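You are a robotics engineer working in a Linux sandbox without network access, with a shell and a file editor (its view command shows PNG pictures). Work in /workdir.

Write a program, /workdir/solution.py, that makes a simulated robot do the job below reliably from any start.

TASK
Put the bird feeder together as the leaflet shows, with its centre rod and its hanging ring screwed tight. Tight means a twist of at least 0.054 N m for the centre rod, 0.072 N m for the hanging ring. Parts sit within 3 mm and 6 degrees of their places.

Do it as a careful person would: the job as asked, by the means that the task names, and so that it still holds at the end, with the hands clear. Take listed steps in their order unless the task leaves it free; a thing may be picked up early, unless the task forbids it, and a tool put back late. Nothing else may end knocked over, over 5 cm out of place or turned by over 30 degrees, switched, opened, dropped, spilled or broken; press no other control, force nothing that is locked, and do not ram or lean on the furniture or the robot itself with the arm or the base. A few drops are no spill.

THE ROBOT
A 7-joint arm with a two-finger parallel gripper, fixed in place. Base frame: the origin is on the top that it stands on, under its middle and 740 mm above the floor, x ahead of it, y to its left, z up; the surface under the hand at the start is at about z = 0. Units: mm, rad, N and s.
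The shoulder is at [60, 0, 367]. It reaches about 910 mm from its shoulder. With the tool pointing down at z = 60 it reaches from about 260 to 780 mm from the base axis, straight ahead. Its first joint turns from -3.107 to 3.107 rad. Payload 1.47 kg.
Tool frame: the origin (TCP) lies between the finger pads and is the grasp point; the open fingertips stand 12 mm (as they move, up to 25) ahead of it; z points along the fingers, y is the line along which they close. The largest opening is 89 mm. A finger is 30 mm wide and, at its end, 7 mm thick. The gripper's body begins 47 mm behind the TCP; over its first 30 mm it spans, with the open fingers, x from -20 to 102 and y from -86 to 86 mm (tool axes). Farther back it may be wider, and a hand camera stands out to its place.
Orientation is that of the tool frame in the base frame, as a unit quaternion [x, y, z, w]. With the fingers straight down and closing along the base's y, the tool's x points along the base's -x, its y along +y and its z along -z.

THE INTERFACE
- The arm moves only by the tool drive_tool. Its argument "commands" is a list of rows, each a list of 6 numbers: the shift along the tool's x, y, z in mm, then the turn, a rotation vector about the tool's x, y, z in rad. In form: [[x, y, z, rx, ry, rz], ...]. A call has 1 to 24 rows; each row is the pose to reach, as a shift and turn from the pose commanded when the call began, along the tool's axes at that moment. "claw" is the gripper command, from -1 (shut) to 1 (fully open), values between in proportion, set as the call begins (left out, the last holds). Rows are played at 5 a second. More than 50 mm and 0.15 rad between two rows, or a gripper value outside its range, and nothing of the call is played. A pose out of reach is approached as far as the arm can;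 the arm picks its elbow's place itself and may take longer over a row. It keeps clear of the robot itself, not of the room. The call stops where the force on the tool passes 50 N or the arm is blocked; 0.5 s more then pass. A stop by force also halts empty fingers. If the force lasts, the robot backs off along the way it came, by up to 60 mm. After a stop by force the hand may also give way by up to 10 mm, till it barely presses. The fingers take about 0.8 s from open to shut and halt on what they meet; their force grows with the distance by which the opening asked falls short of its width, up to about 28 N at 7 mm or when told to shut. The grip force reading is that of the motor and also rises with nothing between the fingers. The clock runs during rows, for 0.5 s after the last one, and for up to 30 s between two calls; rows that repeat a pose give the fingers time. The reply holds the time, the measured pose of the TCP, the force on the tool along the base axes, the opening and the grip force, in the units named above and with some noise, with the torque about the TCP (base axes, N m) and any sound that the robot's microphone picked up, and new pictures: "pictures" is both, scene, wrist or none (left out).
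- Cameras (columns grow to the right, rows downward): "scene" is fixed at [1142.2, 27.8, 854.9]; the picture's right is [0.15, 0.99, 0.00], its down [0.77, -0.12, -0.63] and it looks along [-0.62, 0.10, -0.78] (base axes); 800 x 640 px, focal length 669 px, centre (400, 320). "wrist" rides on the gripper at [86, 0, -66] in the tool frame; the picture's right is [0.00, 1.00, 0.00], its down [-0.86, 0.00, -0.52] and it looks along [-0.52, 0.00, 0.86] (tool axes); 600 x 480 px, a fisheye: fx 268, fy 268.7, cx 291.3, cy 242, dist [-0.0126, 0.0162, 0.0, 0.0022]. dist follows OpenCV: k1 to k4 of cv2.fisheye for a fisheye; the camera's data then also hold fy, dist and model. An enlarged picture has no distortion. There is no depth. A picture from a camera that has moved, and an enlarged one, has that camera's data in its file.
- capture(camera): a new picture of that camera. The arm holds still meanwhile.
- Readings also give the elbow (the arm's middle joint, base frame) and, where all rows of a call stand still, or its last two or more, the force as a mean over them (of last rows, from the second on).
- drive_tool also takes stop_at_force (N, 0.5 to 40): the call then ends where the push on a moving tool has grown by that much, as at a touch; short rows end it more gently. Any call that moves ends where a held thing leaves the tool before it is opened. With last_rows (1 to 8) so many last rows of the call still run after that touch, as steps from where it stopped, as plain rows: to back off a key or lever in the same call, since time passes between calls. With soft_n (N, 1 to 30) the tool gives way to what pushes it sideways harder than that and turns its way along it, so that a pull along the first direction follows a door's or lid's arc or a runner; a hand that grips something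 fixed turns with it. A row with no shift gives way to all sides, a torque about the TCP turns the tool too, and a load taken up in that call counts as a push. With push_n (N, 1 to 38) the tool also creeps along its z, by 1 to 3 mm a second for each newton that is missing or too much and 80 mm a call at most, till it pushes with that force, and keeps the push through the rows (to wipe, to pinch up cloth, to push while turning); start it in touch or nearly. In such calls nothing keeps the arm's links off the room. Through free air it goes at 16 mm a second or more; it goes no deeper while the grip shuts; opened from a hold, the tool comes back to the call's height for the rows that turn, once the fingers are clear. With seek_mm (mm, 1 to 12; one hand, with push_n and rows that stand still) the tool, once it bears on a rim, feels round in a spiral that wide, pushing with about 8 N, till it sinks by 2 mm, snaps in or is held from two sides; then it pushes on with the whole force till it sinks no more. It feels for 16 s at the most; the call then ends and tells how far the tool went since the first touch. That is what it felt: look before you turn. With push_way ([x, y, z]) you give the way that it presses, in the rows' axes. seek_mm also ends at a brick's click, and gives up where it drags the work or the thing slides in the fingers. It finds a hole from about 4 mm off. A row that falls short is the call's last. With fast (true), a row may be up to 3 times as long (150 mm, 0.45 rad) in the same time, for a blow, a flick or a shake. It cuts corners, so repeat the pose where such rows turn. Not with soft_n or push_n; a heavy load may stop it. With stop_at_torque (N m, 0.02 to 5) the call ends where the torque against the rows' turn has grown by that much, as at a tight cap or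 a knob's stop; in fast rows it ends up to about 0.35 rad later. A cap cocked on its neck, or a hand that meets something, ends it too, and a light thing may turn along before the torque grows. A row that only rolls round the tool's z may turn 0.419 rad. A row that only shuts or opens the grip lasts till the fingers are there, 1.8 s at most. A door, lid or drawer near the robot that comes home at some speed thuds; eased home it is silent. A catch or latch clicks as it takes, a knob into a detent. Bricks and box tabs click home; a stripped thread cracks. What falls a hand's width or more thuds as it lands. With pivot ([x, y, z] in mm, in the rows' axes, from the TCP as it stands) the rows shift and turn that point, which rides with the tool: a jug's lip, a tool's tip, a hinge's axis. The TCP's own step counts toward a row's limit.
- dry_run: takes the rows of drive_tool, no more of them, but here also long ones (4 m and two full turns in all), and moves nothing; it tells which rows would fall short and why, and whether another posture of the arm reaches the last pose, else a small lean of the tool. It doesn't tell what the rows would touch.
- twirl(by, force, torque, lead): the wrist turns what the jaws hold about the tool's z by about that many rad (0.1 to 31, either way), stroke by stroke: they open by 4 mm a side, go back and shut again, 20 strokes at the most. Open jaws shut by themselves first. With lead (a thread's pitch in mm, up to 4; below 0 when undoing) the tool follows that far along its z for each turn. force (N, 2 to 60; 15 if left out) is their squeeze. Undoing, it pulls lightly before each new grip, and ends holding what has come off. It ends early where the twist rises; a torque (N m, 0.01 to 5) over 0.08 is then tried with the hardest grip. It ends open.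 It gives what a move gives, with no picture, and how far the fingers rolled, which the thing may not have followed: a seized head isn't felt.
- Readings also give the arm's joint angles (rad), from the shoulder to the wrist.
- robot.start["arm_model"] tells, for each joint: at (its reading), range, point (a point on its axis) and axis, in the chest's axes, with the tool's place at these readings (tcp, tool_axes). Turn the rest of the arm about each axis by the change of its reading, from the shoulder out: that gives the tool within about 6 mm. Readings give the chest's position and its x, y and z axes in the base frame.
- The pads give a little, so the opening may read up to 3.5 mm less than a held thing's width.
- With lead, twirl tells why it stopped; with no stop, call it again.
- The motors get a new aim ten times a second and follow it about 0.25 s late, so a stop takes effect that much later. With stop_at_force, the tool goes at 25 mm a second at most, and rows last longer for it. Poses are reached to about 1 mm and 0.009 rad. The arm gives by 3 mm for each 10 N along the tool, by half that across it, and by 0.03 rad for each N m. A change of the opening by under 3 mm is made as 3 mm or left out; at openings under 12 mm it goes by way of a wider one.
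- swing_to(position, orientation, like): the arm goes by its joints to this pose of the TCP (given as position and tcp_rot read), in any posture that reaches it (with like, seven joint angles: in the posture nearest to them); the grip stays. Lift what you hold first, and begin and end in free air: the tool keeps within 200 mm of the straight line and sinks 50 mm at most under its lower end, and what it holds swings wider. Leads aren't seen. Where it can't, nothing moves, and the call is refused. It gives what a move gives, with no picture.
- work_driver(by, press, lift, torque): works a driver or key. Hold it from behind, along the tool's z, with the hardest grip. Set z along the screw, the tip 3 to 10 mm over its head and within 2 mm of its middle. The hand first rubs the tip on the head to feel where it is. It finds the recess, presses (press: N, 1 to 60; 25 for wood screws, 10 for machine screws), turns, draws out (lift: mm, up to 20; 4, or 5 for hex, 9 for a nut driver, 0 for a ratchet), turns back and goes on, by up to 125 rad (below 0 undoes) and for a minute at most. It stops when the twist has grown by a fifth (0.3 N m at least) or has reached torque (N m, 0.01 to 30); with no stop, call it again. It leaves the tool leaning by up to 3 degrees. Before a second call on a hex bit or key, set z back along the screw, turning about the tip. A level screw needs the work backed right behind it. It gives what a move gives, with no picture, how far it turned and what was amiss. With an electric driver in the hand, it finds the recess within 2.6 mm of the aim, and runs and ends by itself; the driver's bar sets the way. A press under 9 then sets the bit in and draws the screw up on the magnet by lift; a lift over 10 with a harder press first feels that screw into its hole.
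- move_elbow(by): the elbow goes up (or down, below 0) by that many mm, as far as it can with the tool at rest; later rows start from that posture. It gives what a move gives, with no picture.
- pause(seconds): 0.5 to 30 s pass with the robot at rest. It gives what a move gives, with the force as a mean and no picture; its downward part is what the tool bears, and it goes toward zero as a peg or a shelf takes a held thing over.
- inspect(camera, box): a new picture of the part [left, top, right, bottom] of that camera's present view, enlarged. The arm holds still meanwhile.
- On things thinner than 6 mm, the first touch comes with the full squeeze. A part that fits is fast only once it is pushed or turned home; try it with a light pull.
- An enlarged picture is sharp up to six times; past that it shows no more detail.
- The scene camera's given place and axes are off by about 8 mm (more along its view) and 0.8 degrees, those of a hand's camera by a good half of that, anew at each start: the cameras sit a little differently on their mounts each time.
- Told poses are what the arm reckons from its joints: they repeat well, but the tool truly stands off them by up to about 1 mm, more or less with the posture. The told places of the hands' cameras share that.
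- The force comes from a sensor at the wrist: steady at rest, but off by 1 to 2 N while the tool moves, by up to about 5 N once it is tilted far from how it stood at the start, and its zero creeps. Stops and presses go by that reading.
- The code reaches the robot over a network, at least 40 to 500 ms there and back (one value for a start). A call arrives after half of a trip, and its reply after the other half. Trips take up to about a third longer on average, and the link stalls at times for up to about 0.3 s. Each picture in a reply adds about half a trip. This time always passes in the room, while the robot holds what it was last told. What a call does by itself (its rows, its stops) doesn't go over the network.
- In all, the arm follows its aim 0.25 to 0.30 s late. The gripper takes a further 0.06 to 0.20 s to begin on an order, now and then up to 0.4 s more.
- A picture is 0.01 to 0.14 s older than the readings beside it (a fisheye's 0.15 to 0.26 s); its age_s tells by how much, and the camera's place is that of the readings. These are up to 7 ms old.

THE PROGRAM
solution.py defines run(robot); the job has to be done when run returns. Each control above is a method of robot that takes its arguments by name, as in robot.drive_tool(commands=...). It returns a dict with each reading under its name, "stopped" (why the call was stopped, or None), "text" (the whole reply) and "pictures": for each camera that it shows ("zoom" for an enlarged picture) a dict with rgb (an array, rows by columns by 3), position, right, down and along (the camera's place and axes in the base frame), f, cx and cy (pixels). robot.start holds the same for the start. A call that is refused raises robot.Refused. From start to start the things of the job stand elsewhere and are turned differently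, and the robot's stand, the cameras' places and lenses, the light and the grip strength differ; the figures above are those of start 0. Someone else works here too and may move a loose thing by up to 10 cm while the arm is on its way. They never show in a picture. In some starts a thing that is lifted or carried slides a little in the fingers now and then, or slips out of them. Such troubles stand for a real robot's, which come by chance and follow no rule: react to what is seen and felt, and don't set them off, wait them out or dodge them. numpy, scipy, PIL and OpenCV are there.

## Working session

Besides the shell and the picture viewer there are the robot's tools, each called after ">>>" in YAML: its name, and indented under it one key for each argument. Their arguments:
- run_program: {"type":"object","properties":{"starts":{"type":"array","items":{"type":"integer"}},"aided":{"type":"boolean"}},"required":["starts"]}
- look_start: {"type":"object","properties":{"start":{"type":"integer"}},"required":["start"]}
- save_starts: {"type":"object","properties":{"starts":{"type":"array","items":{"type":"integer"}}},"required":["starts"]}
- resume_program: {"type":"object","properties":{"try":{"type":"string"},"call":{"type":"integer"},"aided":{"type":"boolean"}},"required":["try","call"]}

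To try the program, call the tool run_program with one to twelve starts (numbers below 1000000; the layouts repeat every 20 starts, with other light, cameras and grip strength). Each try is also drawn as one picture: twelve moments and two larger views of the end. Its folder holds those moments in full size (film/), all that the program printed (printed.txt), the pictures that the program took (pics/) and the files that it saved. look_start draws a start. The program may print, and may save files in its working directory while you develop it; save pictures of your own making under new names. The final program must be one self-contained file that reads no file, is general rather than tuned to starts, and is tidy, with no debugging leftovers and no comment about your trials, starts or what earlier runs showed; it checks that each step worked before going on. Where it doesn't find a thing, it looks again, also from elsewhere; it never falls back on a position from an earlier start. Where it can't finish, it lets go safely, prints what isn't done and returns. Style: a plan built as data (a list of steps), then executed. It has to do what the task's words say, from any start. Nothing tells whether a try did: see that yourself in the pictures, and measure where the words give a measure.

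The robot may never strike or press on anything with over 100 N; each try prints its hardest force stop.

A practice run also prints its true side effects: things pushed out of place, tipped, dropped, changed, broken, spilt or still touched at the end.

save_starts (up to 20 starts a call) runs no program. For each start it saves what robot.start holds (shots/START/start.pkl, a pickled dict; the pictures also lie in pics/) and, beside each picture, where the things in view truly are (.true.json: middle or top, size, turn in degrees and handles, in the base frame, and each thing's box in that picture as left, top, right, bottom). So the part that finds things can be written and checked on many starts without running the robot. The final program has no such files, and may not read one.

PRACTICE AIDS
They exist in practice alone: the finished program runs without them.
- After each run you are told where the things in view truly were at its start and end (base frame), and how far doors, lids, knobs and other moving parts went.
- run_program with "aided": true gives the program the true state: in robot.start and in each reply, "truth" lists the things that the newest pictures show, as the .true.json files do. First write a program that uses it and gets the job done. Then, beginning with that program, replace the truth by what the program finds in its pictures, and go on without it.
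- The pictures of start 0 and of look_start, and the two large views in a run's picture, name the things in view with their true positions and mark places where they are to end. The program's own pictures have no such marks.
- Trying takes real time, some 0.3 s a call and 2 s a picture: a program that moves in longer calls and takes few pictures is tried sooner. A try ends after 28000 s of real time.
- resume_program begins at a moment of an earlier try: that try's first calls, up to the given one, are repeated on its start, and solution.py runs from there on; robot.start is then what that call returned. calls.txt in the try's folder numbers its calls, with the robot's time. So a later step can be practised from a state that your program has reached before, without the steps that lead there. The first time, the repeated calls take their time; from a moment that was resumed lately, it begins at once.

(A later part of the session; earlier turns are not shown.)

```bash
cd /workdir; cat src/f_planner.py; sed -n 150,337p src/b_shapes.py
```

```text
# ---------------------------------------------------------------- choosing grips and places

HOVER = 62.0
WRIST_LIMIT = 2.6


@dataclass(eq=False)
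class Place:
    """Where a part is let go: a pose in the frame of its guide, if any, entered from a height above it.

    It may stop short of that by play. drop tells how far it is meant to slide on down by itself.
    """
    guide: str
    seat: np.ndarray
    entry: float
    play: float = PLAY
    final: bool = False
    drop: float = 0.0

    def short(self, drop):
        return Place(self.guide, raised(self.seat, drop), max(self.entry - drop, 0), drop=drop)


@dataclass
class Move:
    """A way to move a part: its grip, its pose at the start, and its pose at the place in the guide's frame."""
    grip: Grip
    start: np.ndarray
    place: Place
    seat: np.ndarray


class Planner:
    """Chooses grips that are in reach and clear of everything, both where a part is and where it goes."""

    def __init__(self, space):
        self.space, self.joints, self.things = space, space.joints, space.things
        self.failed = []

    def frame(self, place):
        return self.things[place.guide].pose if place.guide else np.eye(4)

    def effort(self, name, part, grip, lift):
        """The cost of having the hand on a part at a pose, of shifting it by lift, and of leaving it."""
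        tool, wide = part @ grip.tool, grip.opening
        if tool[2, 2] > -0.45 or abs(self.joints.wrist_turn(tool)) > WRIST_LIMIT:
            return np.inf
        checks = [(tool, wide, 0.7), (shifted(tool, lift), grip.width, 3), (backed(tool, HOVER), wide, 5), (tool, grip.width, 0.7)]
        checks += [(shifted(tool, length * unit(lift)), grip.width, 2) for length in np.arange(12, norm(lift), 20)]
        checks += [(backed(tool, d), wide, 2) for d in (15, 35)]
        if not all(self.space.clear(Body(hand_shape(round(opening)), at), margin, [name]) for at, opening, margin in checks):
            return np.inf
        postures = [self.joints.solve(at) for at, _, _ in checks[:3]]
        if any(angles is None or not self.space.links_clear(angles, 5) for angles in postures) or np.ptp(postures, axis=0).max() > 0.9:
            return np.inf
        hand = Body(hand_shape(round(wide)), tool)
        room = min(gap_between(hand, other, 6) for other in self.space.others(name, *GUIDES))
        distrust = sum(distance(tool, other) < 20 for other in self.failed)
        return 3 * max(map(self.joints.strain, postures)) + 0.15 * (6 - room) + 2 * distrust

    def cheapest(self, name, part, grip, lift):
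        """The best of the turns that leave the part the same: its cost, and the part's pose so turned."""
        options = [part @ symmetry for symmetry in KINDS[kind_of(name)].symmetries]
        costs = [0.1 * self.joints.wrist_turn(option @ grip.tool) ** 2 for option in options]
        best = np.inf, part
        for k in np.argsort(costs):
            if costs[k] < best[0] - 0.05:
                best = min(best, (costs[k] + self.effort(name, options[k], grip, lift), options[k]), key=score)
        return best

    def lift(self, name):
        """The shift that frees a part from what it stands in: upward, or outward from under the robot's stand."""
        body = self.things[name]
        way = body.pose[:3, 2] if lean(body.pose) < KINDS[kind_of(name)].wobble + 0.03 else UP
        if gap_between(Body(body.shape, raised(body.pose, 50)), self.things["stand"], 8) < 8:
            way = unit(body.centre * (1, 1, 0)) + 0.3 * UP
        lifts = [length * way for length in range(15, 190, 10)]
        return next((lift for lift in lifts if self.space.clear(Body(body.shape, shifted(body.pose, lift)), 7, [name])), lifts[1])

    def spots(self, name, tilt, yaws):
        """Free places where a part can rest at a tilt, the easiest to reach first.

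        The table is taken to end with the trays, the leaflet and the robot.
        """
        corners = np.vstack([(0, 0, 0), *(self.things[guide].vertices for guide in ("rack", "tray", "leaflet"))])
        sides = ConvexHull(corners[:, :2]).equations
        points = carry(self.things["base"].pose, plane_grid((450, 450), 18).reshape(-1, 3))
        points = points[(points[:, :2] @ sides[:, :2].T + sides[:, 2]).max(1) < -30]
        for body in self.space.others(name, "rack", "tray"):
            points = points[body.distance(points + 7 * UP) > 25]
        spots = []
        for point in sorted(points, key=lambda point: abs(norm((point - self.joints.points[0])[:2]) - 450)):
            for yaw in yaws:
                body = resting(kind_of(name), tilt, yaw, point + self.space.floor_at(point) * UP)
                if (not any(other == yaw and apart(body.pose, spot.seat) < 60 for other, spot in spots)
                        and self.space.clear(Body(body.shape, raised(body.pose, 7)), 6.5, [name])
                        and self.space.clear(Body(body.shape, raised(body.pose, 11)), 14, [name, "rack", "tray"])):
                    spots.append((yaw, Place(None, body.pose, 2)))
        return [spot for _, spot in spots]

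    def places(self, step, tier):
        """Where a part may go: first its seat, then places to stand it for a new grip, then places to lay it."""
        name, kind = step.name, kind_of(step.name)
        entry, tilts = step.mouth - step.seat[2, 3], rad(KINDS[kind].tilts)
        if tier == 0:
            return [Place("base", raised(step.seat, step.thread), entry - step.thread, step.play, final=True)]
        if tier == 2:
            spots = [spot for tilt in tilts[1:] for spot in self.spots(name, tilt, np.arange(8) * np.pi / 4)]
            return spots + [spot.short(5) for spot in spots]
        if kind not in HOLDERS:
            return self.spots(name, 0, np.arange(0, KINDS[kind].turns[1], np.pi / 4))
        holders = [Place("rack", holder, HOLDER_DEPTH[kind]) for holder in HOLDERS[kind]]
        holders += [Place("base", later.seat, entry, step.play) for later in PLAN[PLAN.index(step) + 1:] if kind_of(later.name) == kind]
        holders = [place for place in holders if self.space.vacant(kind, self.frame(place) @ place.seat, name)]
        return [place.short(8) for place in self.places(step, 0) + holders] if kind == "perch" else holders

    def choose(self, step, in_hand=None, direct=True):
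        """The first move of the shortest chain that takes a part to its seat, or None.

        in_hand is the grip if the part is held already. Unless direct, the seat is not the first stop.
        """
        name, grips = step.name, sorted(KINDS[kind_of(step.name)].grips, key=lambda grip: grip.cost)
        places, lift = functools.cache(functools.partial(self.places, step)), None if in_hand else self.lift(name)

        @functools.cache
        def hold(place, grip, taking=True):
            if place:
                part = raised(self.frame(place) @ place.seat, -taking * place.drop)
                return self.cheapest(name, part, grip, (place.entry + taking * place.drop + 20) * UP)
            return (0, None) if in_hand else self.cheapest(name, self.things[name].pose, grip, lift)

        def link(origin, place, usable):
            best = np.inf, None
            for grip in usable:
                if grip.cost < best[0] and grip.cost + hold(origin, grip)[0] < best[0]:
                    (taking, start), (leaving, seat) = hold(origin, grip), hold(place, grip, False)
                    if grip.cost + taking + leaving < best[0]:
                        best = grip.cost + taking + leaving, Move(grip, start, place, inv(self.frame(place)) @ seat)
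            return best[1]

        def onward(origin, tiers, usable):
            for tier in tiers:
                for place in places(tier):
                    move = link(origin, place, usable)
                    if move and (tier == 0 or onward(place, range(tier), grips)):
                        return move
            return None

        return onward(None, range(0 if direct else 1, 3), [in_hand] if in_hand else grips)
    shape.block((-155, -131, 68), (137.5, 217, 101.5), seen=False)
    shape.round((0, 0, 0), (0, 0, 68), 113, rims=(False, False))
    shape.round((60, 0, 102), (60, 0, 420), 60, rims=(False, False))
    return shape


def mast_shape():
    shape = Shape()
    shape.round((-108, 172, 102), (-108, 172, 1000), 30)
    return shape


def room_shape():
    """The room behind the table, where furniture may stand; in the rack's frame."""
    shape = Shape()
    shape.block((-1000, 670, 0), (-80, 1200, 1000), seen=False)
    return shape


def fingertip(opening):
    """How far the fingertips stand ahead of the TCP: they swing on links."""
    return np.sqrt(55.0 ** 2 - (opening / 2 - 9) ** 2) - 30.0


@functools.lru_cache(None)
def hand_shape(opening, camera=True):
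    shape = Shape()
    tip, inner = fingertip(opening), opening / 2
    for side in (spin(0), spin(np.pi)):
        rim = [(x * sign, z) for sign in (-1, 1) for x, z in ((15.5, tip - 39), (15.5, tip - 3), (12.5, tip))]
        shape.lump(carry(side, [(x, y, z) for x, z in rim for y in (inner, inner + 7)]))
        shape.block((-8.5, inner + 6, tip - 42), (8.5, inner + 13.5, tip - 8), side, seen=False)
        links = [(inner + 6, tip - 40), (inner + 20, tip - 40), (min(inner + 52, 87), tip - 62),
                 (min(inner + 52, 87), tip - 82), (45, -85), (12, -46)]
        shape.lump(carry(side, [(x, y, z) for y, z in links for x in (-14, 14)]))
    shape.lump(np.r_[corners((-25, -51, -47), (25, 51, -46)), corners((-37, -51, -150), (37, 51, -149))])
    shape.block((-57, -16, -120), (-30, 16, -78), seen=False)
    if camera:
        shape.lump([(x, y, z) for x, z in ((30, -128), (30, -110), (85, -95), (80, -86)) for y in (-6, 6)])
        shape.lump([(x, y, z) for x, z in ((73, -76), (95, -64), (108, -86), (86, -99)) for y in (-14, 14)])
    return shape


SHAPES = {
    "base": base_shape(), "rod": rod_shape(), "cone": funnel_shape(27, 2.5, 9.5, 20.5, 34), "post": post_shape(),
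    "pane": pane_shape(), "perch": perch_shape(), "frame": frame_shape(), "roof": funnel_shape(77.8, 2, 12.8, 22, 40),
    "washer": washer_shape(), "ring": ring_shape(), "rack": rack_shape(), "tray": tray_shape((-128.5, -148.5), (128.5, 148.5)),
    "leaflet": leaflet_shape(), "stand": stand_shape(), "mast": mast_shape(), "room": room_shape(),
}


# Red and blue against green, and the brightness, as logarithms counted from the table's: usual values and spread.
COLOURS = {
    "frame": ((-0.32, -0.33, -0.45), (0.13, 0.13, 0.5)),
    "cone": ((0.26, -1.0, -0.1), (0.1, 0.3, 0.6)), "ring": ((0.34, -0.95, -0.45), (0.12, 0.35, 0.6)),
    "post": ((0.43, -0.39, -0.55), (0.09, 0.1, 0.45)), "roof": ((0.67, -0.63, -0.5), (0.15, 0.16, 0.7)),
    "perch": ((0.26, -0.37, -0.1), (0.06, 0.08, 0.4)), "washer": ((0.07, -0.02, -1.05), (0.1, 0.13, 0.3)),
    "rod": ((0.08, -0.12, -0.3), (0.13, 0.18, 0.5)), "pane": ((0, -0.04, -0.05), (0.06, 0.09, 0.35)),
}


# ---------------------------------------------------------------- grips and the plan

@dataclass(eq=False)
class Grip:
    """The tool's pose and the point between the pads, in the part's frame; and the part's width there."""
    tool: np.ndarray
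    point: tuple
    width: float
    cost: float = 0.0

    @property
    def opening(self):
        return min(self.width + 10, WIDEST)


def grips(point, width, yaws=(0,), pitches=(0,), rolls=(0,), pad=(0, 6), aside=0.0, cost=0.0):
    """Grips that put a point of the part on a point of the pads; angles in degrees.

    pad tells how far that point lies toward the pads' low corner, and behind their tips.
    aside moves the grip toward the side that the hand leans to.
    """
    made = []
    for yaw, pitch, roll in itertools.product(yaws, pitches, rolls):
        axes = pointing_down(*rad([yaw, pitch, roll]))
        place = np.array(point) - axes @ (-pad[0] * np.sign(pitch), 0, fingertip(width) - pad[1])
        tool = pose(place - aside * unit(axes[:, 2] * (1, 1, 0)), axes)
        made.append(Grip(tool, point, width, cost + (abs(pitch) + abs(roll)) / 30 + 0.1 * (pitch < 0)))
    return made


def either(*angles):
    return [sign * angle for angle in angles for sign in (1, -1)]


@dataclass
class Kind:
    """How a kind of part is handled: the turns that leave it the same, its tilts at rest, its grips.

    The first grip of a part that is screwed lies along its axis. A part that is the same
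    upside down has its length given. On a soft part the fingers close only as far as shut.
    In a loose holder, a part can lean to either side by wobble.
    """
    turns: list
    tilts: tuple
    grips: list
    length: float = 0.0
    shut: float = 0.0
    wobble: float = 0.0

    def symmetries(self):
        ends = [np.eye(4), upended(self.length)] if self.length else [np.eye(4)]
        return [end @ spin(angle) for end in ends for angle in self.turns]


ANY_TURN = list(np.arange(24) * np.pi / 12)
LEANING = either(15, 25, 33, 40, 48)
KINDS = {
    "rod": Kind(ANY_TURN, (0, 90), [
        *grips((0, 0, 135), 10, pad=(0, 12)),
        *grips((0, 0, 132), 10, pitches=LEANING, pad=(0, 11)),
        *grips((0, 0, 105), 10, pitches=either(45, 60), pad=(-11, 4)),
        *grips((0, 0, 80), 10, pitches=either(90), pad=(0, 3.5))]),
    "cone": Kind(ANY_TURN, (0, 119), [
        *grips((0, 0, 28), 19, pitches=(0, *either(15, 28, 38, 44, 52, 58)), pad=(7.5, 4)),
        *grips((0, 0, 28), 19, pitches=either(75, 90), pad=(8.5, 4))]),
    "post": Kind(QUARTERS, (0, 90), [
        *grips((0, 0, 90), 15.8, pad=(0, 10)),
        *grips((0, 0, 88), 15.8, pitches=LEANING, pad=(6, 8)),
        *grips((0, 0, 72), 15.8, pitches=either(40, 50, 60), pad=(-11, 6)),
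        *grips((0, 0, 50), 15.8, pitches=either(90), pad=(0, 5))], length=100),
    "pane": Kind([0, np.pi], (0, 90), [
        *grips((0, 0, 72), 3, pitches=either(33, 40, 48), pad=(4, 7)),
        *grips((0, 0, 73), 3, pitches=either(20, 26, 33), pad=(4, 7), aside=10, cost=0.5),
        *grips((0, 0, 74), 3, pitches=either(15), pad=(4, 6), aside=14, cost=1.2),
        *grips((0, 0, 58), 71, yaws=(90,), pitches=either(45, 55), pad=(-13.7, 1.8)),
        *grips((0, 0, 40), 71, yaws=(90,), pitches=either(90), pad=(0, 0.6)),
        *grips((0, 0, 40), 71, yaws=(90,), pitches=either(65, 77), pad=(-12.5, 0.75), cost=1),
        *grips((0, 0, 40), 80, rolls=either(90), pitches=(0, *either(15, 25, 35)), pad=(12.5, 0.75), cost=0.5)], length=80, wobble=0.089),
    "perch": Kind([0, np.pi], (0, 85), [
        *grips((0, 0, 36), 12, pitches=(0, *either(15, 30)), rolls=(0, *either(14, 20, 26)), pad=(6, 8)),
        *grips((PIN, 0, 21.5), 6, yaws=either(90), pitches=either(45), pad=(-12.2, 3.3)),
        *grips((0, 0, 36), 12, rolls=either(75, 85, 95, 105), pad=(0, 4.5)),
        *grips((PIN, 0, 13), 6, yaws=either(90), pitches=either(85, 95, 105), pad=(0, 2.5), cost=0.5)]),
    "frame": Kind(QUARTERS, (0,), grips((0, 0, 18), 21.4, yaws=range(0, 90, 15), pitches=(0, *LEANING), pad=(10.5, 4.2))),
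    "roof": Kind(ANY_TURN, (0,), grips((0, 0, 31), 25.6, pitches=(0, *LEANING), pad=(8, 5))),
    "washer": Kind(ANY_TURN, (0,), grips((0, 0, 5), 30.9, pitches=(0, *LEANING), pad=(9.5, 2.6)), length=7, shut=28),
    "ring": Kind([0, np.pi], (0, 108), [
        *grips((0, 0, 30), 5.6, pad=(0, 11)),
        *grips((0, 0, 31), 5.6, pitches=LEANING, pad=(4, 8)),
        *grips((0, 0, 8), 23.8, yaws=either(0, 15), pitches=(0, *LEANING), pad=(10, 4), cost=1),
        *grips((0, 0, 28), 31.8, yaws=(90,), pitches=(0, *LEANING), pad=(4, 6), cost=1),
        *grips((0, 0, 28), 31.8, yaws=(90,), pitches=either(52, 60), pad=(-11.5, 3.5), cost=1),
        *grips((0, 0, 28), 31.8, yaws=(90,), pitches=either(100), pad=(0, 3.5))]),
}


@dataclass(eq=False)
class Step:
    """A part goes to its seat in the base's frame, down through a mouth at that height.

    From as high as play over its seat, it slides home by itself. The last mm of the way,
    as many as thread says, are screwed; twist is the least that counts as tight.
    """
    name: str
    seat: np.ndarray
    mouth: float
    play: float = PLAY
    thread: float = 0.0
    twist: float = 0.0


def on_each_side(kind, seat, mouth, play):
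    return [Step(f"{kind} {k}", spin(QUARTERS[side]) @ seat, mouth, play) for k, side in enumerate((0, 2, 1, 3), 1)]


PLAN = [
    Step("rod 1", pose((0, 0, ROD_FOOT)), STUD_TOP, thread=4, twist=0.054),
    Step("cone", pose((0, 0, BASE_FLOOR)), ROD_TOP, play=14),
    *on_each_side("post", pose((SOCKET, SOCKET, BASE_FLOOR)), SOCKET_TOP, play=6),
    *on_each_side("pane", pose((0, SOCKET, SOCKET_TOP)), BASE_FLOOR + 100, play=14),
    *on_each_side("perch", pose((0, LEDGE, 8)), LEDGE_TOP, play=5),
    Step("frame", pose((0, 0, 101)), ROD_TOP, play=3),
    Step("roof", pose((0, 0, 116)), ROD_TOP, play=8),
    Step("washer", pose((0, 0, 156)), ROD_TOP, play=5),
    Step("ring", pose((0, 0, 163)), ROD_TOP, thread=7, twist=0.072),
]
```

```bash
cd /workdir; sed -n 140,156p runs/027_start96/calls.log | cut -c1-620; sed -n 140,200p runs/027_start96/dbg.log | cut -c1-200; cat runs/027_start96/printed.txt
```

```text
140 drive_tool {} 2 [-1.45  0.44 -2.43 -0.   -0.    0.  ] -> 254.4 [505.2, 18.5, 192.6] f [-0.2, -0.3, -0.8] m [0.01, -0.03, 0.0] gap 5.7 q [0.04 0.15 0.   2.28 0.01 0.75 0.  ] ['stops so far: 1, the hardest at 52 N'] 3.4s
141 drive_tool {'stop_at_force': 8.0} 24 [ 1.13  0.08 35.64 -0.    0.   -0.  ] -> 256.4 [507.0, 18.4, 190.6] f [0.2, -0.6, 0.2] m [-0.05, -0.08, 0.0] gap 5.1 q [0.04 0.15 0.   2.28 0.   0.74 0.01] ['stops so far: 1, the hardest at 52 N', "stopped in row 7: the force on the tool changed by as much as was asked; the commanded pose now lies on the row's line, as far along as the tool got"] 5.5s
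142 swing_to {'position': [295.7167257478011, 393.3899268186994, 371.95224530150483]} 0  -> 259.3 [296.6, 393.4, 372.0] f [-0.3, -0.8, -0.6] m [0.13, -0.04, 0.0] gap 5.1 q [ 0.98 -0.04  0.05  1.95  0.01  1.26 -0.03] ['stops so far: 1, the hardest at 52 N'] 6.8s
143 drive_tool {} 6 [  5.37   0.35 179.93  -0.    -0.     0.  ] -> 261.1 [299.0, 396.4, 201.0] f [0.0, -0.4, 14.3] m [0.06, -0.07, 0.0] gap 5.7 q [ 0.95  0.17  0.07  2.23 -0.01  0.76 -0.01] ['stops so far: 1, the hardest at 52 N'] 4.6s
144 drive_tool {} 2 [-4.12 -1.31  9.11 -0.   -0.02  0.  ] -> 262.1 [298.2, 397.8, 200.9] f [0.1, -0.3, 28.3] m [0.08, -0.08, 0.0] gap 5.7 q [ 0.96  0.17  0.07  2.22 -0.02  0.77  0.  ] ['stops so far: 1, the hardest at 52 N'] 4.6s
145 drive_tool {} 2 [-4.87  0.02  9.05  0.01 -0.01 -0.  ] -> 263.1 [298.1, 396.9, 201.0] f [-0.1, 0.0, 42.4] m [-0.01, -0.09, 0.0] gap 5.7 q [ 0.95  0.17  0.08  2.23 -0.02  0.76 -0.01] ['stops so far: 1, the hardest at 52 N'] 3.4s
146 drive_tool {} 3 [ -0.76  -0.09 -49.99   0.    -0.    -0.  ] -> 265.3 [290.9, 387.3, 224.8] f [0.0, -0.2, -0.8] m [0.03, 0.02, 0.0] gap 5.7 q [ 0.95  0.12  0.09  2.2  -0.01  0.88 -0.01] ['stops so far: 1, the hardest at 52 N'] 6.8s
147 drive_tool {} 3 [ -2.85  -0.26 -49.92  -0.     0.     0.  ] -> 266.9 [290.8, 387.0, 274.8] f [-0.2, -0.2, -1.1] m [0.03, -0.01, 0.0] gap 5.7 q [ 0.94  0.04  0.09  2.14  0.    1.02 -0.02] ['stops so far: 1, the hardest at 52 N'] 4.0s
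148 drive_tool {} 7 [-73.01 241.28 -30.34   0.03   0.     0.56] -> 268.9 [465.2, 205.0, 306.9] f [-0.5, -0.1, -0.7] m [0.02, -0.06, 0.0] gap 5.1 q [ 0.63  0.01 -0.17  2.08  0.    1.11 -0.02] ['stops so far: 1, the hardest at 52 N'] 5.2s
149 drive_tool {} 4 [  6.12   0.49 109.66   0.    -0.     0.  ] -> 270.3 [464.0, 205.0, 196.9] f [-0.1, 0.0, -1.0] m [-0.01, 0.0, 0.0] gap 5.1 q [ 0.7   0.18 -0.24  2.22  0.06  0.81 -0.06] ['stops so far: 1, the hardest at 52 N'] 3.3s
150 drive_tool {'stop_at_force': 8.0} 24 [ 2.45  0.13 47.29 -0.    0.   -0.  ] -> 274.3 [465.4, 206.1, 172.0] f [-0.1, 0.1, -0.1] m [0.01, -0.06, 0.0] gap 5.1 q [ 0.7   0.23 -0.23  2.23  0.08  0.74 -0.08] ['stops so far: 1, the hardest at 52 N', "stopped in row 17: the force on the tool changed by as much as was asked; the commanded pose now lies on the row's line, as far along as the tool got"] 8.3s
151 drive_tool {'claw': -0.550561797752809} 2 [0. 0. 0. 0. 0. 0.] -> 275.7 [464.2, 205.6, 172.0] f [-0.3, 0.1, -0.3] m [-0.01, -0.02, 0.0] gap 20.1 q [ 0.7   0.23 -0.23  2.24  0.08  0.74 -0.08] ['mean force: [-0.15, -0.06, -0.19]', 'stops so far: 1, the hardest at 52 N'] 2.6s
152 drive_tool {} 4 [  1.23  -0.33 -25.08  -0.     0.    -0.  ] -> 277.2 [467.2, 206.5, 197.3] f [-0.1, -0.5, -0.1] m [0.07, 0.0, -0.01] gap 20.1 q [ 0.7   0.18 -0.23  2.21  0.06  0.81 -0.06] ['stops so far: 1, the hardest at 52 N'] 3.2s
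153 drive_tool {} 5 [ -0.05  -0.06 -36.95  -0.     0.     0.  ] -> 278.9 [468.8, 207.1, 234.1] f [-0.2, -0.2, -0.5] m [0.03, -0.01, -0.01] gap 20.1 q [ 0.69  0.12 -0.23  2.17  0.04  0.91 -0.05] ['mean force: [-0.33, -0.28, -0.23]', 'stops so far: 1, the hardest at 52 N'] 5.0s
154 swing_to {'position': [463.0366627690813, 244.33892410418278, 290.27726441048196]} 0  -> 281.0 [463.1, 244.5, 289.9] f [0.1, -0.4, -0.1] m [0.05, 0.02, 0.0] gap 20.1 q [ 0.64 -0.04 -0.17  2.24  0.28  0.83 -1.18] ['stops so far: 1, the hardest at 52 N'] 2.6s
155 drive_tool {'claw': 1.0} 2 [0. 0. 0. 0. 0. 0.] -> 282.6 [463.2, 244.4, 289.9] f [0.2, -0.5, 0.0] m [0.07, 0.03, 0.01] gap 88.5 q [ 0.64 -0.04 -0.17  2.24  0.28  0.83 -1.18] ['mean force: [0.02, -0.47, -0.18]', 'stops so far: 1, the hardest at 52 N'] 2.2s
156 inspect {'camera': 'wrist', 'box': [157, 91, 428, 362]} pic 20
#199 p32 lower [-0.45 -0.61 -6.24] [-0.2 -1.  19.7]
#199 p32 !! rod 1: nothing bears the part in its place
#204 p34 follow base 0.87 [ 0.1  -0.31  0.11  0.12]
#205 p35 side view 0.76 [0.18 1.28 2.02] [0.45 2.39 1.1 ]
#205 p35 merits [[2.0, -6.0], [-2.0, -17.0], [4.0, -7.0], [8.0, -13.0], [-1.0, 0.0], [10.0, -15.0], [3.0, 0.0], [4.0, -23.0], [-4.0, 0.0], [0.0, -3.0], [-1.0, -11.0], [-1.0, 0.0], [5.0, -14.0], [4.0, 
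#205 p35 merits [[2.0, -6.0], [5.0, -19.0], [4.0, -10.0], [8.0, -13.0], [-1.0, 0.0], [10.0, -15.0], [3.0, 0.0], [4.0, -23.0], [-4.0, 0.0], [0.0, -3.0], [-1.0, -11.0], [-1.0, 0.0], [5.0, -14.0], [4.0, 
#205 p35 load 0.62 [ 5.48 -5.4  -0.21] [0.11 0.35 0.07] ['0.62/133', '0.00/0']
#205 p35 replan (True, 'base')
#209 p37 follow base 0.82 [0.31 0.09 0.03 0.01]
#210 p38 side view 0.85 [0.05 1.05 1.69] [-1.67  1.87  1.34]
#210 p38 merits [[8.0, 0.0], [3.0, 0.0], [-0.0, 0.0], [8.0, -3.0], [4.0, 0.0], [5.0, -8.0], [-2.0, 0.0], [6.0, -14.0], [-3.0, 0.0], [6.0, 0.0], [2.0, 0.0], [9.0, 0.0], [4.0, -2.0], [8.0, 0.0], [3.0, -
#210 p38 merits [[8.0, 0.0], [8.0, 0.0], [0.0, 0.0], [8.0, -3.0], [4.0, 0.0], [5.0, -8.0], [-2.0, 0.0], [6.0, -14.0], [-3.0, 0.0], [6.0, 0.0], [2.0, 0.0], [9.0, 0.0], [4.0, -2.0], [8.0, 0.0], [3.0, -5
#210 p38 load 0.67 [ 0.43  0.61 -0.22] [ 0.29 -0.29  1.6 ] ['0.67/122', '0.00/0']
#212 p38 lower [-0.44 -0.6  -7.71] [ 0.1  0.  -0.6]
#212 p38 !! rod 1: nothing bears the part in its place
#217 p40 follow base 0.87 [ 0.03  0.1   0.4  -0.04]
#218 p41 side view 0.85 [-0.05  1.32  1.91] [-2.6   0.66  1.36]
#218 p41 merits [[2.0, 0.0], [6.0, -13.0], [8.0, 0.0], [6.0, 0.0], [4.0, 0.0], [8.0, 0.0], [-3.0, 0.0], [13.0, -3.0], [4.0, 0.0], [7.0, 0.0], [6.0, 0.0], [7.0, 0.0], [-3.0, 0.0], [2.0, 0.0], [3.0, 0.0
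#218 p41 load 0.70 [-0.41 -0.04 -0.02] [7.07 7.11 1.17] ['0.70/121', '0.00/0']
#218 p41 replan (True, 'base')
#222 p43 follow base 0.87 [-0.28 -0.38  0.11  0.01]
#223 p44 side view 0.88 [0.39 1.41 1.69] [-3.85 -0.27  2.18]
#223 p44 merits [[-1.0, 0.0], [1.0, 0.0], [-0.0, 0.0], [5.0, 0.0], [4.0, 0.0], [4.0, 0.0], [3.0, 0.0], [6.0, 0.0], [0.0, 0.0], [-1.0, 0.0], [-5.0, 0.0], [1.0, 0.0], [-0.0, 0.0], [6.0, 0.0], [-3.0, 0.0
#223 p44 merits [[-1.0, 0.0], [-1.0, -8.0], [1.0, 0.0], [5.0, 0.0], [4.0, 0.0], [4.0, 0.0], [3.0, 0.0], [6.0, 0.0], [0.0, 0.0], [-1.0, 0.0], [-5.0, 0.0], [1.0, 0.0], [-0.0, 0.0], [6.0, 0.0], [-3.0, 0.
#223 p44 load 0.69 [ 3.46 -4.21  0.14] [-0.22 -0.11  1.06] ['0.69/127', '0.00/0']
#225 p44 lower [ 0.59  0.06 -7.78] [ 0.1 -0.2 -0.5]
#225 p44 !! rod 1: nothing bears the part in its place
#226 p44 replan (False, 'rack')
#232 p46 follow rack 0.62 [-0.23  0.77 -0.09  0.04]
#233 p47 side view 0.95 [ 0.16  1.76 -1.5 ] [-1.13  9.91  1.45]
#233 p47 merits [[1.0, -31.0], [1.0, -0.0], [-1.0, -30.0], [-2.0, -33.0], [-5.0, -35.0], [-0.0, -37.0], [-9.0, -26.0], [6.0, -37.0], [-6.0, -26.0], [-1.0, -28.0], [1.0, -32.0], [-4.0, -31.0], [2.0, -2
#233 p47 merits [[1.0, -31.0], [8.0, 5.0], [-0.0, -28.0], [-2.0, -33.0], [-5.0, -35.0], [-0.0, -37.0], [-9.0, -26.0], [6.0, -37.0], [-6.0, -26.0], [-1.0, -28.0], [1.0, -32.0], [-4.0, -31.0], [2.0, -28
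#233 p47 load 0.77 [-15.92   0.88   0.14] [29.55 31.42 -3.39] ['0.78/121', '0.76/121']
#233 p47 replan (True, 'base')
#238 p49 follow base 0.82 [0.07 0.12 0.25 0.08]
#239 p50 side view 0.67 [0.28 1.31 1.95] [-0.81 -0.64  3.8 ]
#239 p50 merits [[5.0, -20.0], [10.0, -36.0], [7.0, -19.0], [10.0, -24.0], [5.0, -14.0], [7.0, -34.0], [1.0, -8.0], [14.0, -37.0], [-1.0, -3.0], [10.0, -19.0], [7.0, -24.0], [4.0, -15.0], [9.0, -31.0]
#239 p50 merits [[5.0, -20.0], [1.0, 0.0], [8.0, -22.0], [10.0, -24.0], [5.0, -14.0], [7.0, -34.0], [1.0, -8.0], [14.0, -37.0], [-1.0, -3.0], [10.0, -19.0], [7.0, -24.0], [4.0, -15.0], [9.0, -31.0], [
#239 p50 load 0.59 [ 6.93 16.08  0.06] [32.95 39.95 10.36] ['0.59/117', '0.00/0']
#239 p50 replan (True, 'base')
#243 p52 follow base 0.85 [ 0.14 -0.04  0.04 -0.08]
#244 p53 side view 0.91 [0.4  1.08 1.05] [-3.07  2.01  1.37]
#244 p53 merits [[-7.0, -6.0], [1.0, 3.0], [-2.0, -7.0], [-1.0, -8.0], [4.0, -7.0], [-1.0, -9.0], [-6.0, -8.0], [1.0, -1.0], [-12.0, -6.0], [-5.0, -8.0], [-8.0, -4.0], [-11.0, 2.0], [-1.0, -3.0], [-15
#244 p53 merits [[-7.0, -6.0], [5.0, -3.0], [-4.0, -7.0], [-1.0, -8.0], [4.0, -7.0], [-1.0, -9.0], [-6.0, -8.0], [1.0, -1.0], [-12.0, -6.0], [-5.0, -8.0], [-8.0, -4.0], [-11.0, 2.0], [-1.0, -3.0], [-1
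#244 p53 load 0.55 [ 0.14 15.8  -0.02] [-10.66 -11.5  -13.93] ['0.59/125', '0.40/33']
#244 p53 replan (True, 'base')
#248 p55 follow base 0.87 [ 0.29  0.02  0.14 -0.05]
#249 p56 side view 0.91 [0.22 1.04 2.54] [-2.31  0.89  1.71]
#249 p56 merits [[-2.0, -27.0], [-3.0, -2.0], [-6.0, -20.0], [-5.0, -29.0], [3.0, -22.0], [-5.0, -29.0], [2.0, -23.0], [3.0, -25.0], [-3.0, -16.0], [-3.0, -18.0], [-8.0, -25.0], [-5.0, -20.0], [-6.0, 
#249 p56 merits [[-2.0, -27.0], [5.0, 3.0], [-7.0, -1.0], [-5.0, -29.0], [3.0, -22.0], [-5.0, -29.0], [2.0, -23.0], [3.0, -25.0], [-3.0, -16.0], [-3.0, -18.0], [-8.0, -25.0], [-5.0, -20.0], [-6.0, -24
#249 p56 load 0.66 [  6.8  -15.23   0.05] [ -8.59 -10.04   8.79] ['0.70/141', '0.57/51']
#249 p56 replan (True, 'base')
#249 p56 !! rod 1: the part and its place do not keep still
#253 p58 follow base 0.88 [-0.41 -0.04  0.34  0.04]
#254 p59 side view 0.85 [0.35 1.39 1.72] [-3.39  0.74  1.28]
#254 p59 load 0.71 [-0.16  0.69  0.15] [-0.24  0.2  -0.24] ['0.70/119', '0.04/1']
#256 p59 lower [ 0.2   0.11 -8.18] [-0.1 -0.3 -0.5]
#256 p59 !! rod 1: nothing bears the part in its place
Traceback (most recent call last):
  File "solution.py", line 2195, in run
    (dev_main if 'dev_main' in globals() else _run)(_Robot(robot))
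== survey call 26 real 157
rod 1: the part does not go in
rod 1: the part does not go in
rod 1: the part does not go in
rod 1: the arm stopped on its way: None
rod 1: the arm stopped on its way: None
rod 1: the arm stopped on its way: None
rod 1: the arm stopped on its way: None
rod 1: the part was set down
rod 1: nothing bears the part in its place
rod 1: nothing bears the part in its place
rod 1: nothing bears the part in its place
rod 1: the part and its place do not keep still
rod 1: nothing bears the part in its place
Traceback (most recent call last):
  File "solution.py", line 2195, in run
    (dev_main if 'dev_main' in globals() else _run)(_Robot(robot))
    ~~~~~~~~~~~~~~~~~~~~~~~~~~~~~~~~~~~~~~~~~~~~~~~^^^^^^^^^^^^^^^
  File "solution.py", line 2219, in dev_main
    job.fit(step); _save(job, step.name)
    ~~~~~~~^^^^^^
  File "solution.py", line 2123, in fit
    raise Trouble(f"the {name} could not be fitted")
<run_path>.Trouble: the rod 1 could not be fitted
calls 256 pictures 60 real 1438 s cpu 293 s MB 360
```

```bash
cd /workdir; cat src/e_sight.py
```

```text
# ---------------------------------------------------------------- finding the things

# Where to look first for the things around the feeder base: in its frame, and how far around.
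AROUND_BASE = {"rack": ((220, -90, 0), 90), "tray": ((-260, -20, 0), 90), "leaflet": ((0, 200, 0), 130)}

# How far a fit may be expected to shift and turn a thing.
FLAT = (3, 3, 0.2, 0.001, 0.001, 0.03)
SLIGHT = (1.5, 1.5, 0.5, 0.001, 0.001, 0.012)
SEATED = (0.6, 0.6, 0.6, 0.008, 0.008, 0.015)
IN_PADS = (1.5, 1.5, 0.3, 0.02, 0.02, 0.02)

# Shares of a part's outline that the pictures bear out: it is worth a closer look, it counts as seen, a search ends.
LIKELY, SHOWN, SURE = 0.5, 0.6, 0.68

# A search that finds nothing for sure is made anew from other sides, and over another radius.
SEARCHES = (((1.0, -1.0), 180), ((0.3, -1.7), 250), ((1.7, -0.3), 210))


def kind_of(name):
    return name.split()[0]


def recognise(view):
    """The base, the trays and the leaflet where one picture shows them, or None."""
    def shown(body):
        return support(body, [view], within=2)

    bases = [search(Body(SHAPES["base"], pose(spot)), [view], 60, np.pi / 4, finest=2) for spot in green_spots(view)]
    for base in sorted(bases, key=shown, reverse=True):
        guesses = [{name: search(Body(SHAPES[name], base.pose @ spin(side) @ pose(place)), [view], reach, 0.25, finest=3)
                    for name, (place, reach) in AROUND_BASE.items()} for side in QUARTERS]
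        found = max(guesses, key=lambda guess: sum(map(shown, guess.values())))
        dbg("recognise", "%.2f" % shown(base), xyz(base.pose), ["%.2f" % shown(body) for body in found.values()])
        if shown(base) > 0.5 and np.mean([shown(body) for body in found.values()]) > 0.5:
            return dict(found, base=base)
    return None


class Sight:
    """Looks for the things and keeps their places up to date. feeder names the parts that are in place."""

    def __init__(self, arm, space):
        self.arm, self.space, self.things = arm, space, space.things
        self.feeder, self.mistaken, self.fruitless = ["base"], [], 0

    def viewpoint(self, point, distance, side, pitch, earlier):
        """A free tool pose from which the hand camera faces a point, apart from earlier views."""
        joints, eye, ahead = self.arm.joints, self.arm.mount[:3, 3], self.arm.mount[:3, 2]
        options = itertools.product(np.arange(-2.0, 2.01, 0.25), (-0.3, 0, 0.25, 0.5, 0.75, 1.0), (1.0, 1.3, 1.7))
        screens = [self.things[name] for name in ("leaflet", "stand")]
        for turned, tilt, scale in sorted(options, key=lambda o: abs(o[0] - side) + 1.5 * abs(o[1] - pitch) + 2 * o[2]):
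            axes = pointing_down(joints.bearing(point) + turned, tilt)
            tool = pose(point - axes @ (eye + scale * distance * ahead), axes)
            if any(unit(point - view.eye) @ axes @ ahead > np.cos(0.42) for view in earlier):
                continue
            angles = joints.solve(tool)
            if (angles is not None and joints.strain(angles) < 0.25
                    and not any(body.hides(point[None], carry(tool, eye))[0] for body in screens)
                    and self.space.free(tool, angles, WIDEST, 25)):
                return tool
        raise Trouble("no viewpoint is in reach")

    def views(self, points, distance, margin, sides, pitch, slack=0.0):
        """Pictures of some points from several sides, which agree with each other to about slack."""
        views, middle = [], (points.min(0) + points.max(0)) / 2
        for side in sides if self.arm.angles[6] * sides[0] < 0 else sides[::-1]:
            self.space.travel(self.viewpoint(middle, distance, side, pitch, views))
            if self.arm.held:
                self.arm.rest()
            else:
                self.arm.fingers(WIDEST)
            views.append(self.arm.look(points, margin))
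            views[-1].slack = slack
        return views

    def views_afar(self, points, margin, sides=(1.0, -1.0)):
        """Two pictures of a wide area."""
        return self.views(points, 370, margin, sides, 0.25, slack=0.8)

    def covers(self, *names):
        """All that may hide the named things."""
        return self.space.others(*names) + ([self.arm.load] if self.arm.held else [])

    def shows(self, name, body, views):
        """How well the pictures bear out a part's outline and colour, from 0 to 1."""
        colour = colouring(body, views, kind_of(name))[0]
        return support(body, views, self.covers(name)) * min(0.4 + 2 * colour, 1)

    # The first look round

    def sketch(self):
        """Places the base, the trays and the leaflet roughly. As the room isn't known yet, the hand only rises for this."""
        arm = self.arm
        for height in (420, 490):
            arm.line(raised(arm.tool, max(height - arm.tool[2, 3], 0)), rest=2)
            scene = View(arm.robot.capture(camera="scene")["pictures"]["scene"], covers=[arm.hand])
            found = recognise(scene) or recognise(arm.view(arm.robot.capture(camera="wrist")["pictures"]["wrist"]))
            if found:
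                self.things.update(found, room=Body(SHAPES["room"], found["rack"].pose))
                for kind, holders in HOLDERS.items():
                    for number, holder in enumerate(holders, 1):
                        self.things[f"{kind} {number}"] = Body(SHAPES[kind], found["rack"].pose @ holder)
                return scene
        raise Trouble("the feeder base and the trays were not found")

    def calibrate(self):
        """Finds how the hand camera really sits, from pictures of the base all around.

        The base's x is taken away from the robot, so that the panes that are hardest to reach come first.
        """
        base, mount, views, apparent = self.things["base"], self.arm.mount, [], []
        way = -1 if self.arm.angles[6] > 0 else 1
        for side, pitch, reach in ((1.9, 0, 60), (0.7, 0.5, 20), (-0.5, 0, 20), (-1.9, 0, 20)):
            views += self.views(base.vertices, 230, reach, [way * side], pitch)
            base = at_best_range(search(base, views[-1:], reach, 0.08), views[-1], 18)
            base = refine(base, views[-1:], (5, 5, 5, 0.01, 0.01, 0.03), windows=(2, 1.5, 1, 1))
            dbg("base view %.2f" % support(base, views[-1:]), xyz(base.pose))
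            if support(base, views[-1:]) < 0.5:
                raise Trouble("the feeder base is not where it was seen")
            apparent.append(base.pose)
            base = Body(base.shape, level(base.pose))

        def unpack(numbers):
            return mount @ nudge(numbers[:6], (6,) * 3 + (0.01,) * 3), base.pose @ nudge(numbers[6:], (9, 9, 0.15, 0, 0, 0.03))

        def placed(numbers):
            camera, place = unpack(numbers)
            return [view.pose @ inv(view.tool @ camera) @ place for view in views]

        numbers = fit_outlines([(base.shape, view, ()) for view in views], placed, 12, (1.0, 1.5, 1.0, 1.0, 0.8, 0.8), apparent)
        dbg("calibrated", np.array([support(Body(base.shape, at), [view], within=0.9) for at, view in zip(placed(numbers), views)]), xyz(unpack(numbers)[1]))
        if min(support(Body(base.shape, at), [view], within=0.9) for at, view in zip(placed(numbers), views)) < 0.6:
            raise Trouble("the pictures of the feeder base do not agree")
        self.arm.mount, place = unpack(numbers)
        table = sample(views[1].colours(), views[1].project(base.centre + 108 * around(UP, 60)))
        self.arm.tint = np.median(table, 0) * (1, 1, 0)
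        shift = (place - self.things["base"].pose)[:3, 3] * (1, 1, 0)
        for body in self.space.others("base", *FIXED):
            body.pose = shifted(body.pose, shift)
        outward = self.arm.joints.bearing(place[:3, 3])
        self.things["base"].pose = level(place) @ spin(min(QUARTERS, key=lambda side: abs(wrap(heading(place) + side - outward))))

    def survey(self):
        """Finds the base, the trays, the leaflet and the parts."""
        scene = self.sketch()
        self.calibrate()
        for tray in ("rack", "tray"):
            views = self.relocate(tray, 30)
            names = [step.name for step in PLAN[::-1] if (kind_of(step.name) in HOLDERS) == (tray == "rack")]
            lost = [name for name in names if name not in self.things or self.near(name, self.things[name].pose, views)[0] < SHOWN]
            dbg("survey", tray, xyz(self.things[tray].pose), "lost", lost)
            for name in lost:
                self.things.pop(name, None)
            for name in lost:
                shown, body = self.spot(name, views, self.things[tray].centre, 230)
                if shown > LIKELY:
                    self.things[name] = body
        measured = [self.things["base"], *self.space.others("base", "leaflet", *FIXED)]
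        register(scene, Body(Group(measured), measured[0].pose), 60)
        self.things["leaflet"] = search(self.things["leaflet"], [scene], 35, 0.08, finest=2)
        self.arm.scene = scene

    # The base and the trays

    def members(self, guide):
        return self.feeder if guide == "base" else [guide]

    def whole(self, guide):
        """The feeder as far as it is built, or a tray, as one body."""
        return Body(Group([self.things[name] for name in self.members(guide)]), self.things[guide].pose)

    def follow(self, guide, views):
        """The pose in which the feeder or a tray appears in pictures, or None if it is not about where it was."""
        body, covers = self.whole(guide), self.covers(*self.members(guide))
        if len(borne_out(body, views, covers)) < 30:
            return body.pose
        seen, shown = refit(body, views, SLIGHT, covers, 6, 0.05)
        dbg("follow", guide, "%.2f" % shown, (xyz(seen.pose) - xyz(body.pose))[:4])
        if shown < 0.42:
            return None
        self.space.move(guide, seen.pose)
        return seen.pose

    def relocate(self, guide, reach=110.0):
        """Looks for the feeder or a tray from two sides; returns the pictures."""
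        for reach in (reach, 130):
            body = self.whole(guide)
            views = self.views_afar(body.vertices, max(reach, 60))
            seen = refine(search(body, views, reach, reach / 300), views, FLAT)
            dbg("relocate", guide, "%.2f" % support(seen, views, within=1.2), xyz(seen.pose))
            if support(seen, views, within=1.2) > 0.5:
                self.space.move(guide, seen.pose)
                return views
        raise Trouble(f"the {guide} was not found")

    # The parts

    def near(self, name, place, views):
        """How well a part shows very near a pose, upright or leaning in a holder; and the part as it is seen there."""
        body, covers, wobble = Body(SHAPES[kind_of(name)], place), self.covers(name), KINDS[kind_of(name)].wobble
        fits = []
        for angle in {0, wobble, -wobble}:
            seen = refine(turned(body, carry(place, 9 * UP), angle * place[:3, 0]), views, SEATED, covers)
            fits.append((support(seen, views, covers) - 0.1 * (angle != 0), seen))
        return max(fits, key=score)

    def above(self, name, place, views, reach):
        """The same for a part that may not have sunk all the way down to the pose."""
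        lifted = best_of([Body(SHAPES[kind_of(name)], place)], views, self.covers(name), np.outer(np.arange(2, reach), UP), 1.0)
        down, up = (self.near(name, at, views) for at in (place, lifted.pose))
        dbg("above", name, "%.2f" % down[0], (down[1].pose - place)[:3, 3], "%.2f" % up[0], (up[1].pose - place)[2, 3].round(1))
        return up if up[0] > down[0] + 0.12 else down

    def fit_loose(self, name, body, views, reach):
        """How well a loose part shows, and the part: standing on the floor under it, or else leaning."""
        covers, length = self.covers(name), KINDS[kind_of(name)].length
        if length and lean(body.pose) > np.pi / 2:
            body = Body(body.shape, body.pose @ upended(length))
        leaning = lean_into_place(body, views, covers, reach)
        fits = [(self.shows(name, leaning, views) - 0.08, leaning)] if lean(leaning.pose) > 0.06 else []
        for start in (body, leaning):
            if lean(start.pose) < 0.3:
                standing = Body(body.shape, level(start.pose, self.space.floor_at(start.centre)))
                standing = refine(search(standing, views, reach, 0.25, covers), views, FLAT, covers)
                standing.pose = level(standing.pose, self.space.floor_at(standing.centre))
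                fits.append((self.shows(name, standing, views), standing))
        best = max(fits, key=score)[1]
        return self.shows(name, best, views), best

    def doubt(self, shown, body):
        """A sighting counts for less where one like it has proved false."""
        return shown - 0.15 * sum(other.shape is body.shape and alike(body, other) for other in self.mistaken), body

    def spot(self, name, views, middle, reach, best=(0, None)):
        """The best sighting of a part whose place isn't known. The holders come first, and what could not rest so last."""
        kind, bare = kind_of(name), [view.without(self.covers(name)) for view in views]
        for holder in (self.things["rack"].pose @ holder for holder in HOLDERS.get(kind, ())):
            if self.space.vacant(kind, holder, name):
                shown, body = self.near(name, holder, views)
                best = max(best, self.doubt(shown + 0.12, body), key=score)
        for tilt in KINDS[kind].tilts:
            if best[0] < (0.62 if tilt and kind not in HOLDERS else 0.8):
                for body in hunt(kind, bare, middle * (1, 1, 0) + 3 * UP, reach, rad(tilt)):
                    if best[0] < 0.8:
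                        shown, body = self.fit_loose(name, body, bare, 9)
                        dbg("  loose %.2f" % shown, xyz(body.pose), self.space.steady(name, body))
                        best = max(best, self.doubt(shown * (1 if self.space.steady(name, body) else 0.6), body), key=score)
        dbg("spot", name, "%.2f" % best[0], best[1] and xyz(best[1].pose))
        return best

    def find(self, step, place):
        """Looks for a part around a place, then all over the work: in its seat, in a holder or loose."""
        name, best, (sides, radius) = step.name, (0, None), SEARCHES[self.fruitless % len(SEARCHES)]
        middles = sorted((self.things[guide].centre for guide in GUIDES), key=lambda middle: norm(middle - place))
        for middle in (place, *middles):
            middle = middle * (1, 1, 0) + 20 * UP
            views = self.views_afar(middle + radius * around(UP, 8), 20, sides)
            for guide in GUIDES:
                if norm(self.things[guide].centre - middle) < 220 and self.follow(guide, views) is None:
                    self.relocate(guide)
            seat = self.things["base"].pose @ step.seat
            turns = np.arange(0, np.pi, 0.2) if name == "ring" else [0]
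            finds = [self.above(name, seat @ spin(angle), views, step.mouth - seat[2, 3]) for angle in turns]
            best = max([best, *(self.doubt(*find) for find in finds if find[0] > SHOWN)], key=score)
            best = self.spot(name, views, middle, radius + 30, best)
            if best[0] > SURE:
                break
        self.fruitless += best[0] < SURE
        if best[0] < LIKELY:
            self.mistaken.clear()
            raise Trouble("the part was not found")
        self.things[name] = best[1]

    def keep(self, name, shown, body, complaint):
        """Notes a part's place if it shows well enough there, and else forgets it."""
        if shown < SHOWN:
            self.mistaken.append(self.things.pop(name))
            raise Trouble(complaint, self.mistaken[-1].centre)
        self.things[name] = body

    def study(self, name):
        """Measures a part that lies or leans, from three sides and close by, starting from several guesses."""
        body, best = self.things[name], (0, None)
        views = self.views(body.vertices, 220, 25, (1.5, 0.0, -1.5), 0.1, slack=0.6)
        length = body.pose[:3, np.ptp(body.shape.vertices, axis=0).argmax()]
        for twist in (0 * UP, np.pi * UP, 0.5 * length, -0.5 * length, np.pi * length, 0.2 * UP, -0.2 * UP):
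            if best[0] < 0.86:
                seen = self.fit_loose(name, turned(body, body.centre, twist), views, 8)[1]
                best = max(best, (support(seen, views, self.covers(name)), seen), key=score)
                dbg("study", name, "%.2f" % support(seen, views, self.covers(name)), xyz(seen.pose), seen.centre)
        self.keep(name, *best, "the part is not where it was seen")

    def confirm(self, name):
        """Measures a part from where the hand hovers over it. A standing pane shows edge on: what bears it tells more."""
        body, guide = self.things[name], self.space.bearer(self.things[name].centre)
        if guide and body.shape.clear and lean(body.pose) < 0.2:
            return self.check(name, guide, inv(self.things[guide].pose) @ body.pose, 3)
        views = [self.arm.look(body.vertices, 14)]
        seen, shown = refit(body, views, FLAT, self.covers(name), 5, 0.06)
        dbg("confirm", name, "%.2f" % shown, (xyz(seen.pose) - xyz(body.pose))[:4])
        self.keep(name, shown, seen, "the part is not where it was seen")

    def check(self, name, guide, seat, reach):
        """Looks whether a part stands at a pose in the guide's frame, or above it."""
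        views = [self.arm.look(self.things[name].vertices, 20), self.arm.look(self.whole(guide).vertices, 10)]
        frame = self.follow(guide, views)
        if frame is None:
            views = self.relocate(guide)
            frame = self.things[guide].pose
        shown, seen = self.above(name, frame @ seat, views, reach)
        seen.pose = self.things[guide].pose @ inv(frame) @ seen.pose
        self.keep(name, shown, seen, "the part does not show in its place")

    def side_view(self, guide, frame):
        """The fixed camera's view of the part in the fingers, set right by the feeder or the tray under it."""
        points = self.arm.load.vertices
        under = guide and Body(self.whole(guide).shape, frame)
        if under:
            points = np.r_[points, under.vertices[norm((under.vertices - points.mean(0))[:, :2], axis=1) < 110]]
        view = self.arm.watch(points, 15)
        if under:
            register(view, under, 6, self.covers(*self.members(guide)))
            dbg("side view %.2f" % support(under, [view], self.covers(*self.members(guide))), carry(inv(view.pose), under.centre) - carry(inv(self.arm.scene.pose), under.centre), 1000 * turn_of(inv(view.pose) @ self.arm.scene.pose))
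        view.slack = 0.7 if under else 2.0
        return view

    def measure_load(self, views, grip, doubted=False):
        """Measures how the part sits in the fingers, where it may have slid or rolled; tells whether it shows there."""
        load, covers = self.arm.load, self.space.others()
        pads = pose(carry(load.pose, grip.point), self.arm.tool[:3, :3] @ turn((np.pi / 2, 0, 0)))
        for reach, swing in ((8, 0.2), (25, 1.2)):
            rivals = [search(load, views, reach, swing, covers, pads, 0.7), load]
            for k, axis in itertools.product((0, 1), np.eye(3)):
                pivot, axis = carry(rivals[k].pose, grip.point), rivals[k].pose[:3, :3] @ axis
                if abs(axis @ pads[:3, 2]) < 0.3:
                    rolls = [turned(rivals[k], pivot, angle * axis) for angle in grid(swing, 0.025)]
                    rivals[k] = best_of(rolls, views, covers, np.zeros((1, 3)), 1.0)
            slides = np.r_[np.outer(either(4, 8, 12), UP), np.outer(either(2.5, 5, 8), unit(np.cross(pads[:3, 2], UP)))]
            rivals += [Body(load.shape, shifted(load.pose, slide)) for slide in slides]
            seen, shown = best_fit(load, rivals, views, IN_PADS, covers, pads, 4 if doubted else 12)
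            if shown > 0.7:
                break
        dbg("load %.2f" % shown, (inv(pads) @ seen.pose @ inv(load.pose) @ pads)[:3, 3], np.degrees(turn_of(inv(pads) @ seen.pose @ inv(load.pose) @ pads)), ["%.2f/%d" % (support(seen, [view], covers), len(borne_out(seen, [view], covers))) for view in views])
        if shown > 0.5:
            self.arm.held = Body(load.shape, inv(self.arm.tool) @ seen.pose)
        return shown > 0.5

    def review(self):
        """Looks at the finished feeder from three sides; names the parts that do not show in their places."""
        views = self.views(self.whole("base").vertices, 330, 15, (1.7, 0.0, -1.7), 0.5)
        if self.follow("base", views) is None:
            return list(self.feeder)
        hits = {name: borne_out(self.things[name], views, self.covers(name), 1.5) for name in self.feeder}
        dbg("review", {name: (len(hit), round(hit.mean(), 2) if len(hit) else 0) for name, hit in hits.items()})
        return [name for name, hit in hits.items() if len(hit) > 30 and hit.mean() < 0.3]
```

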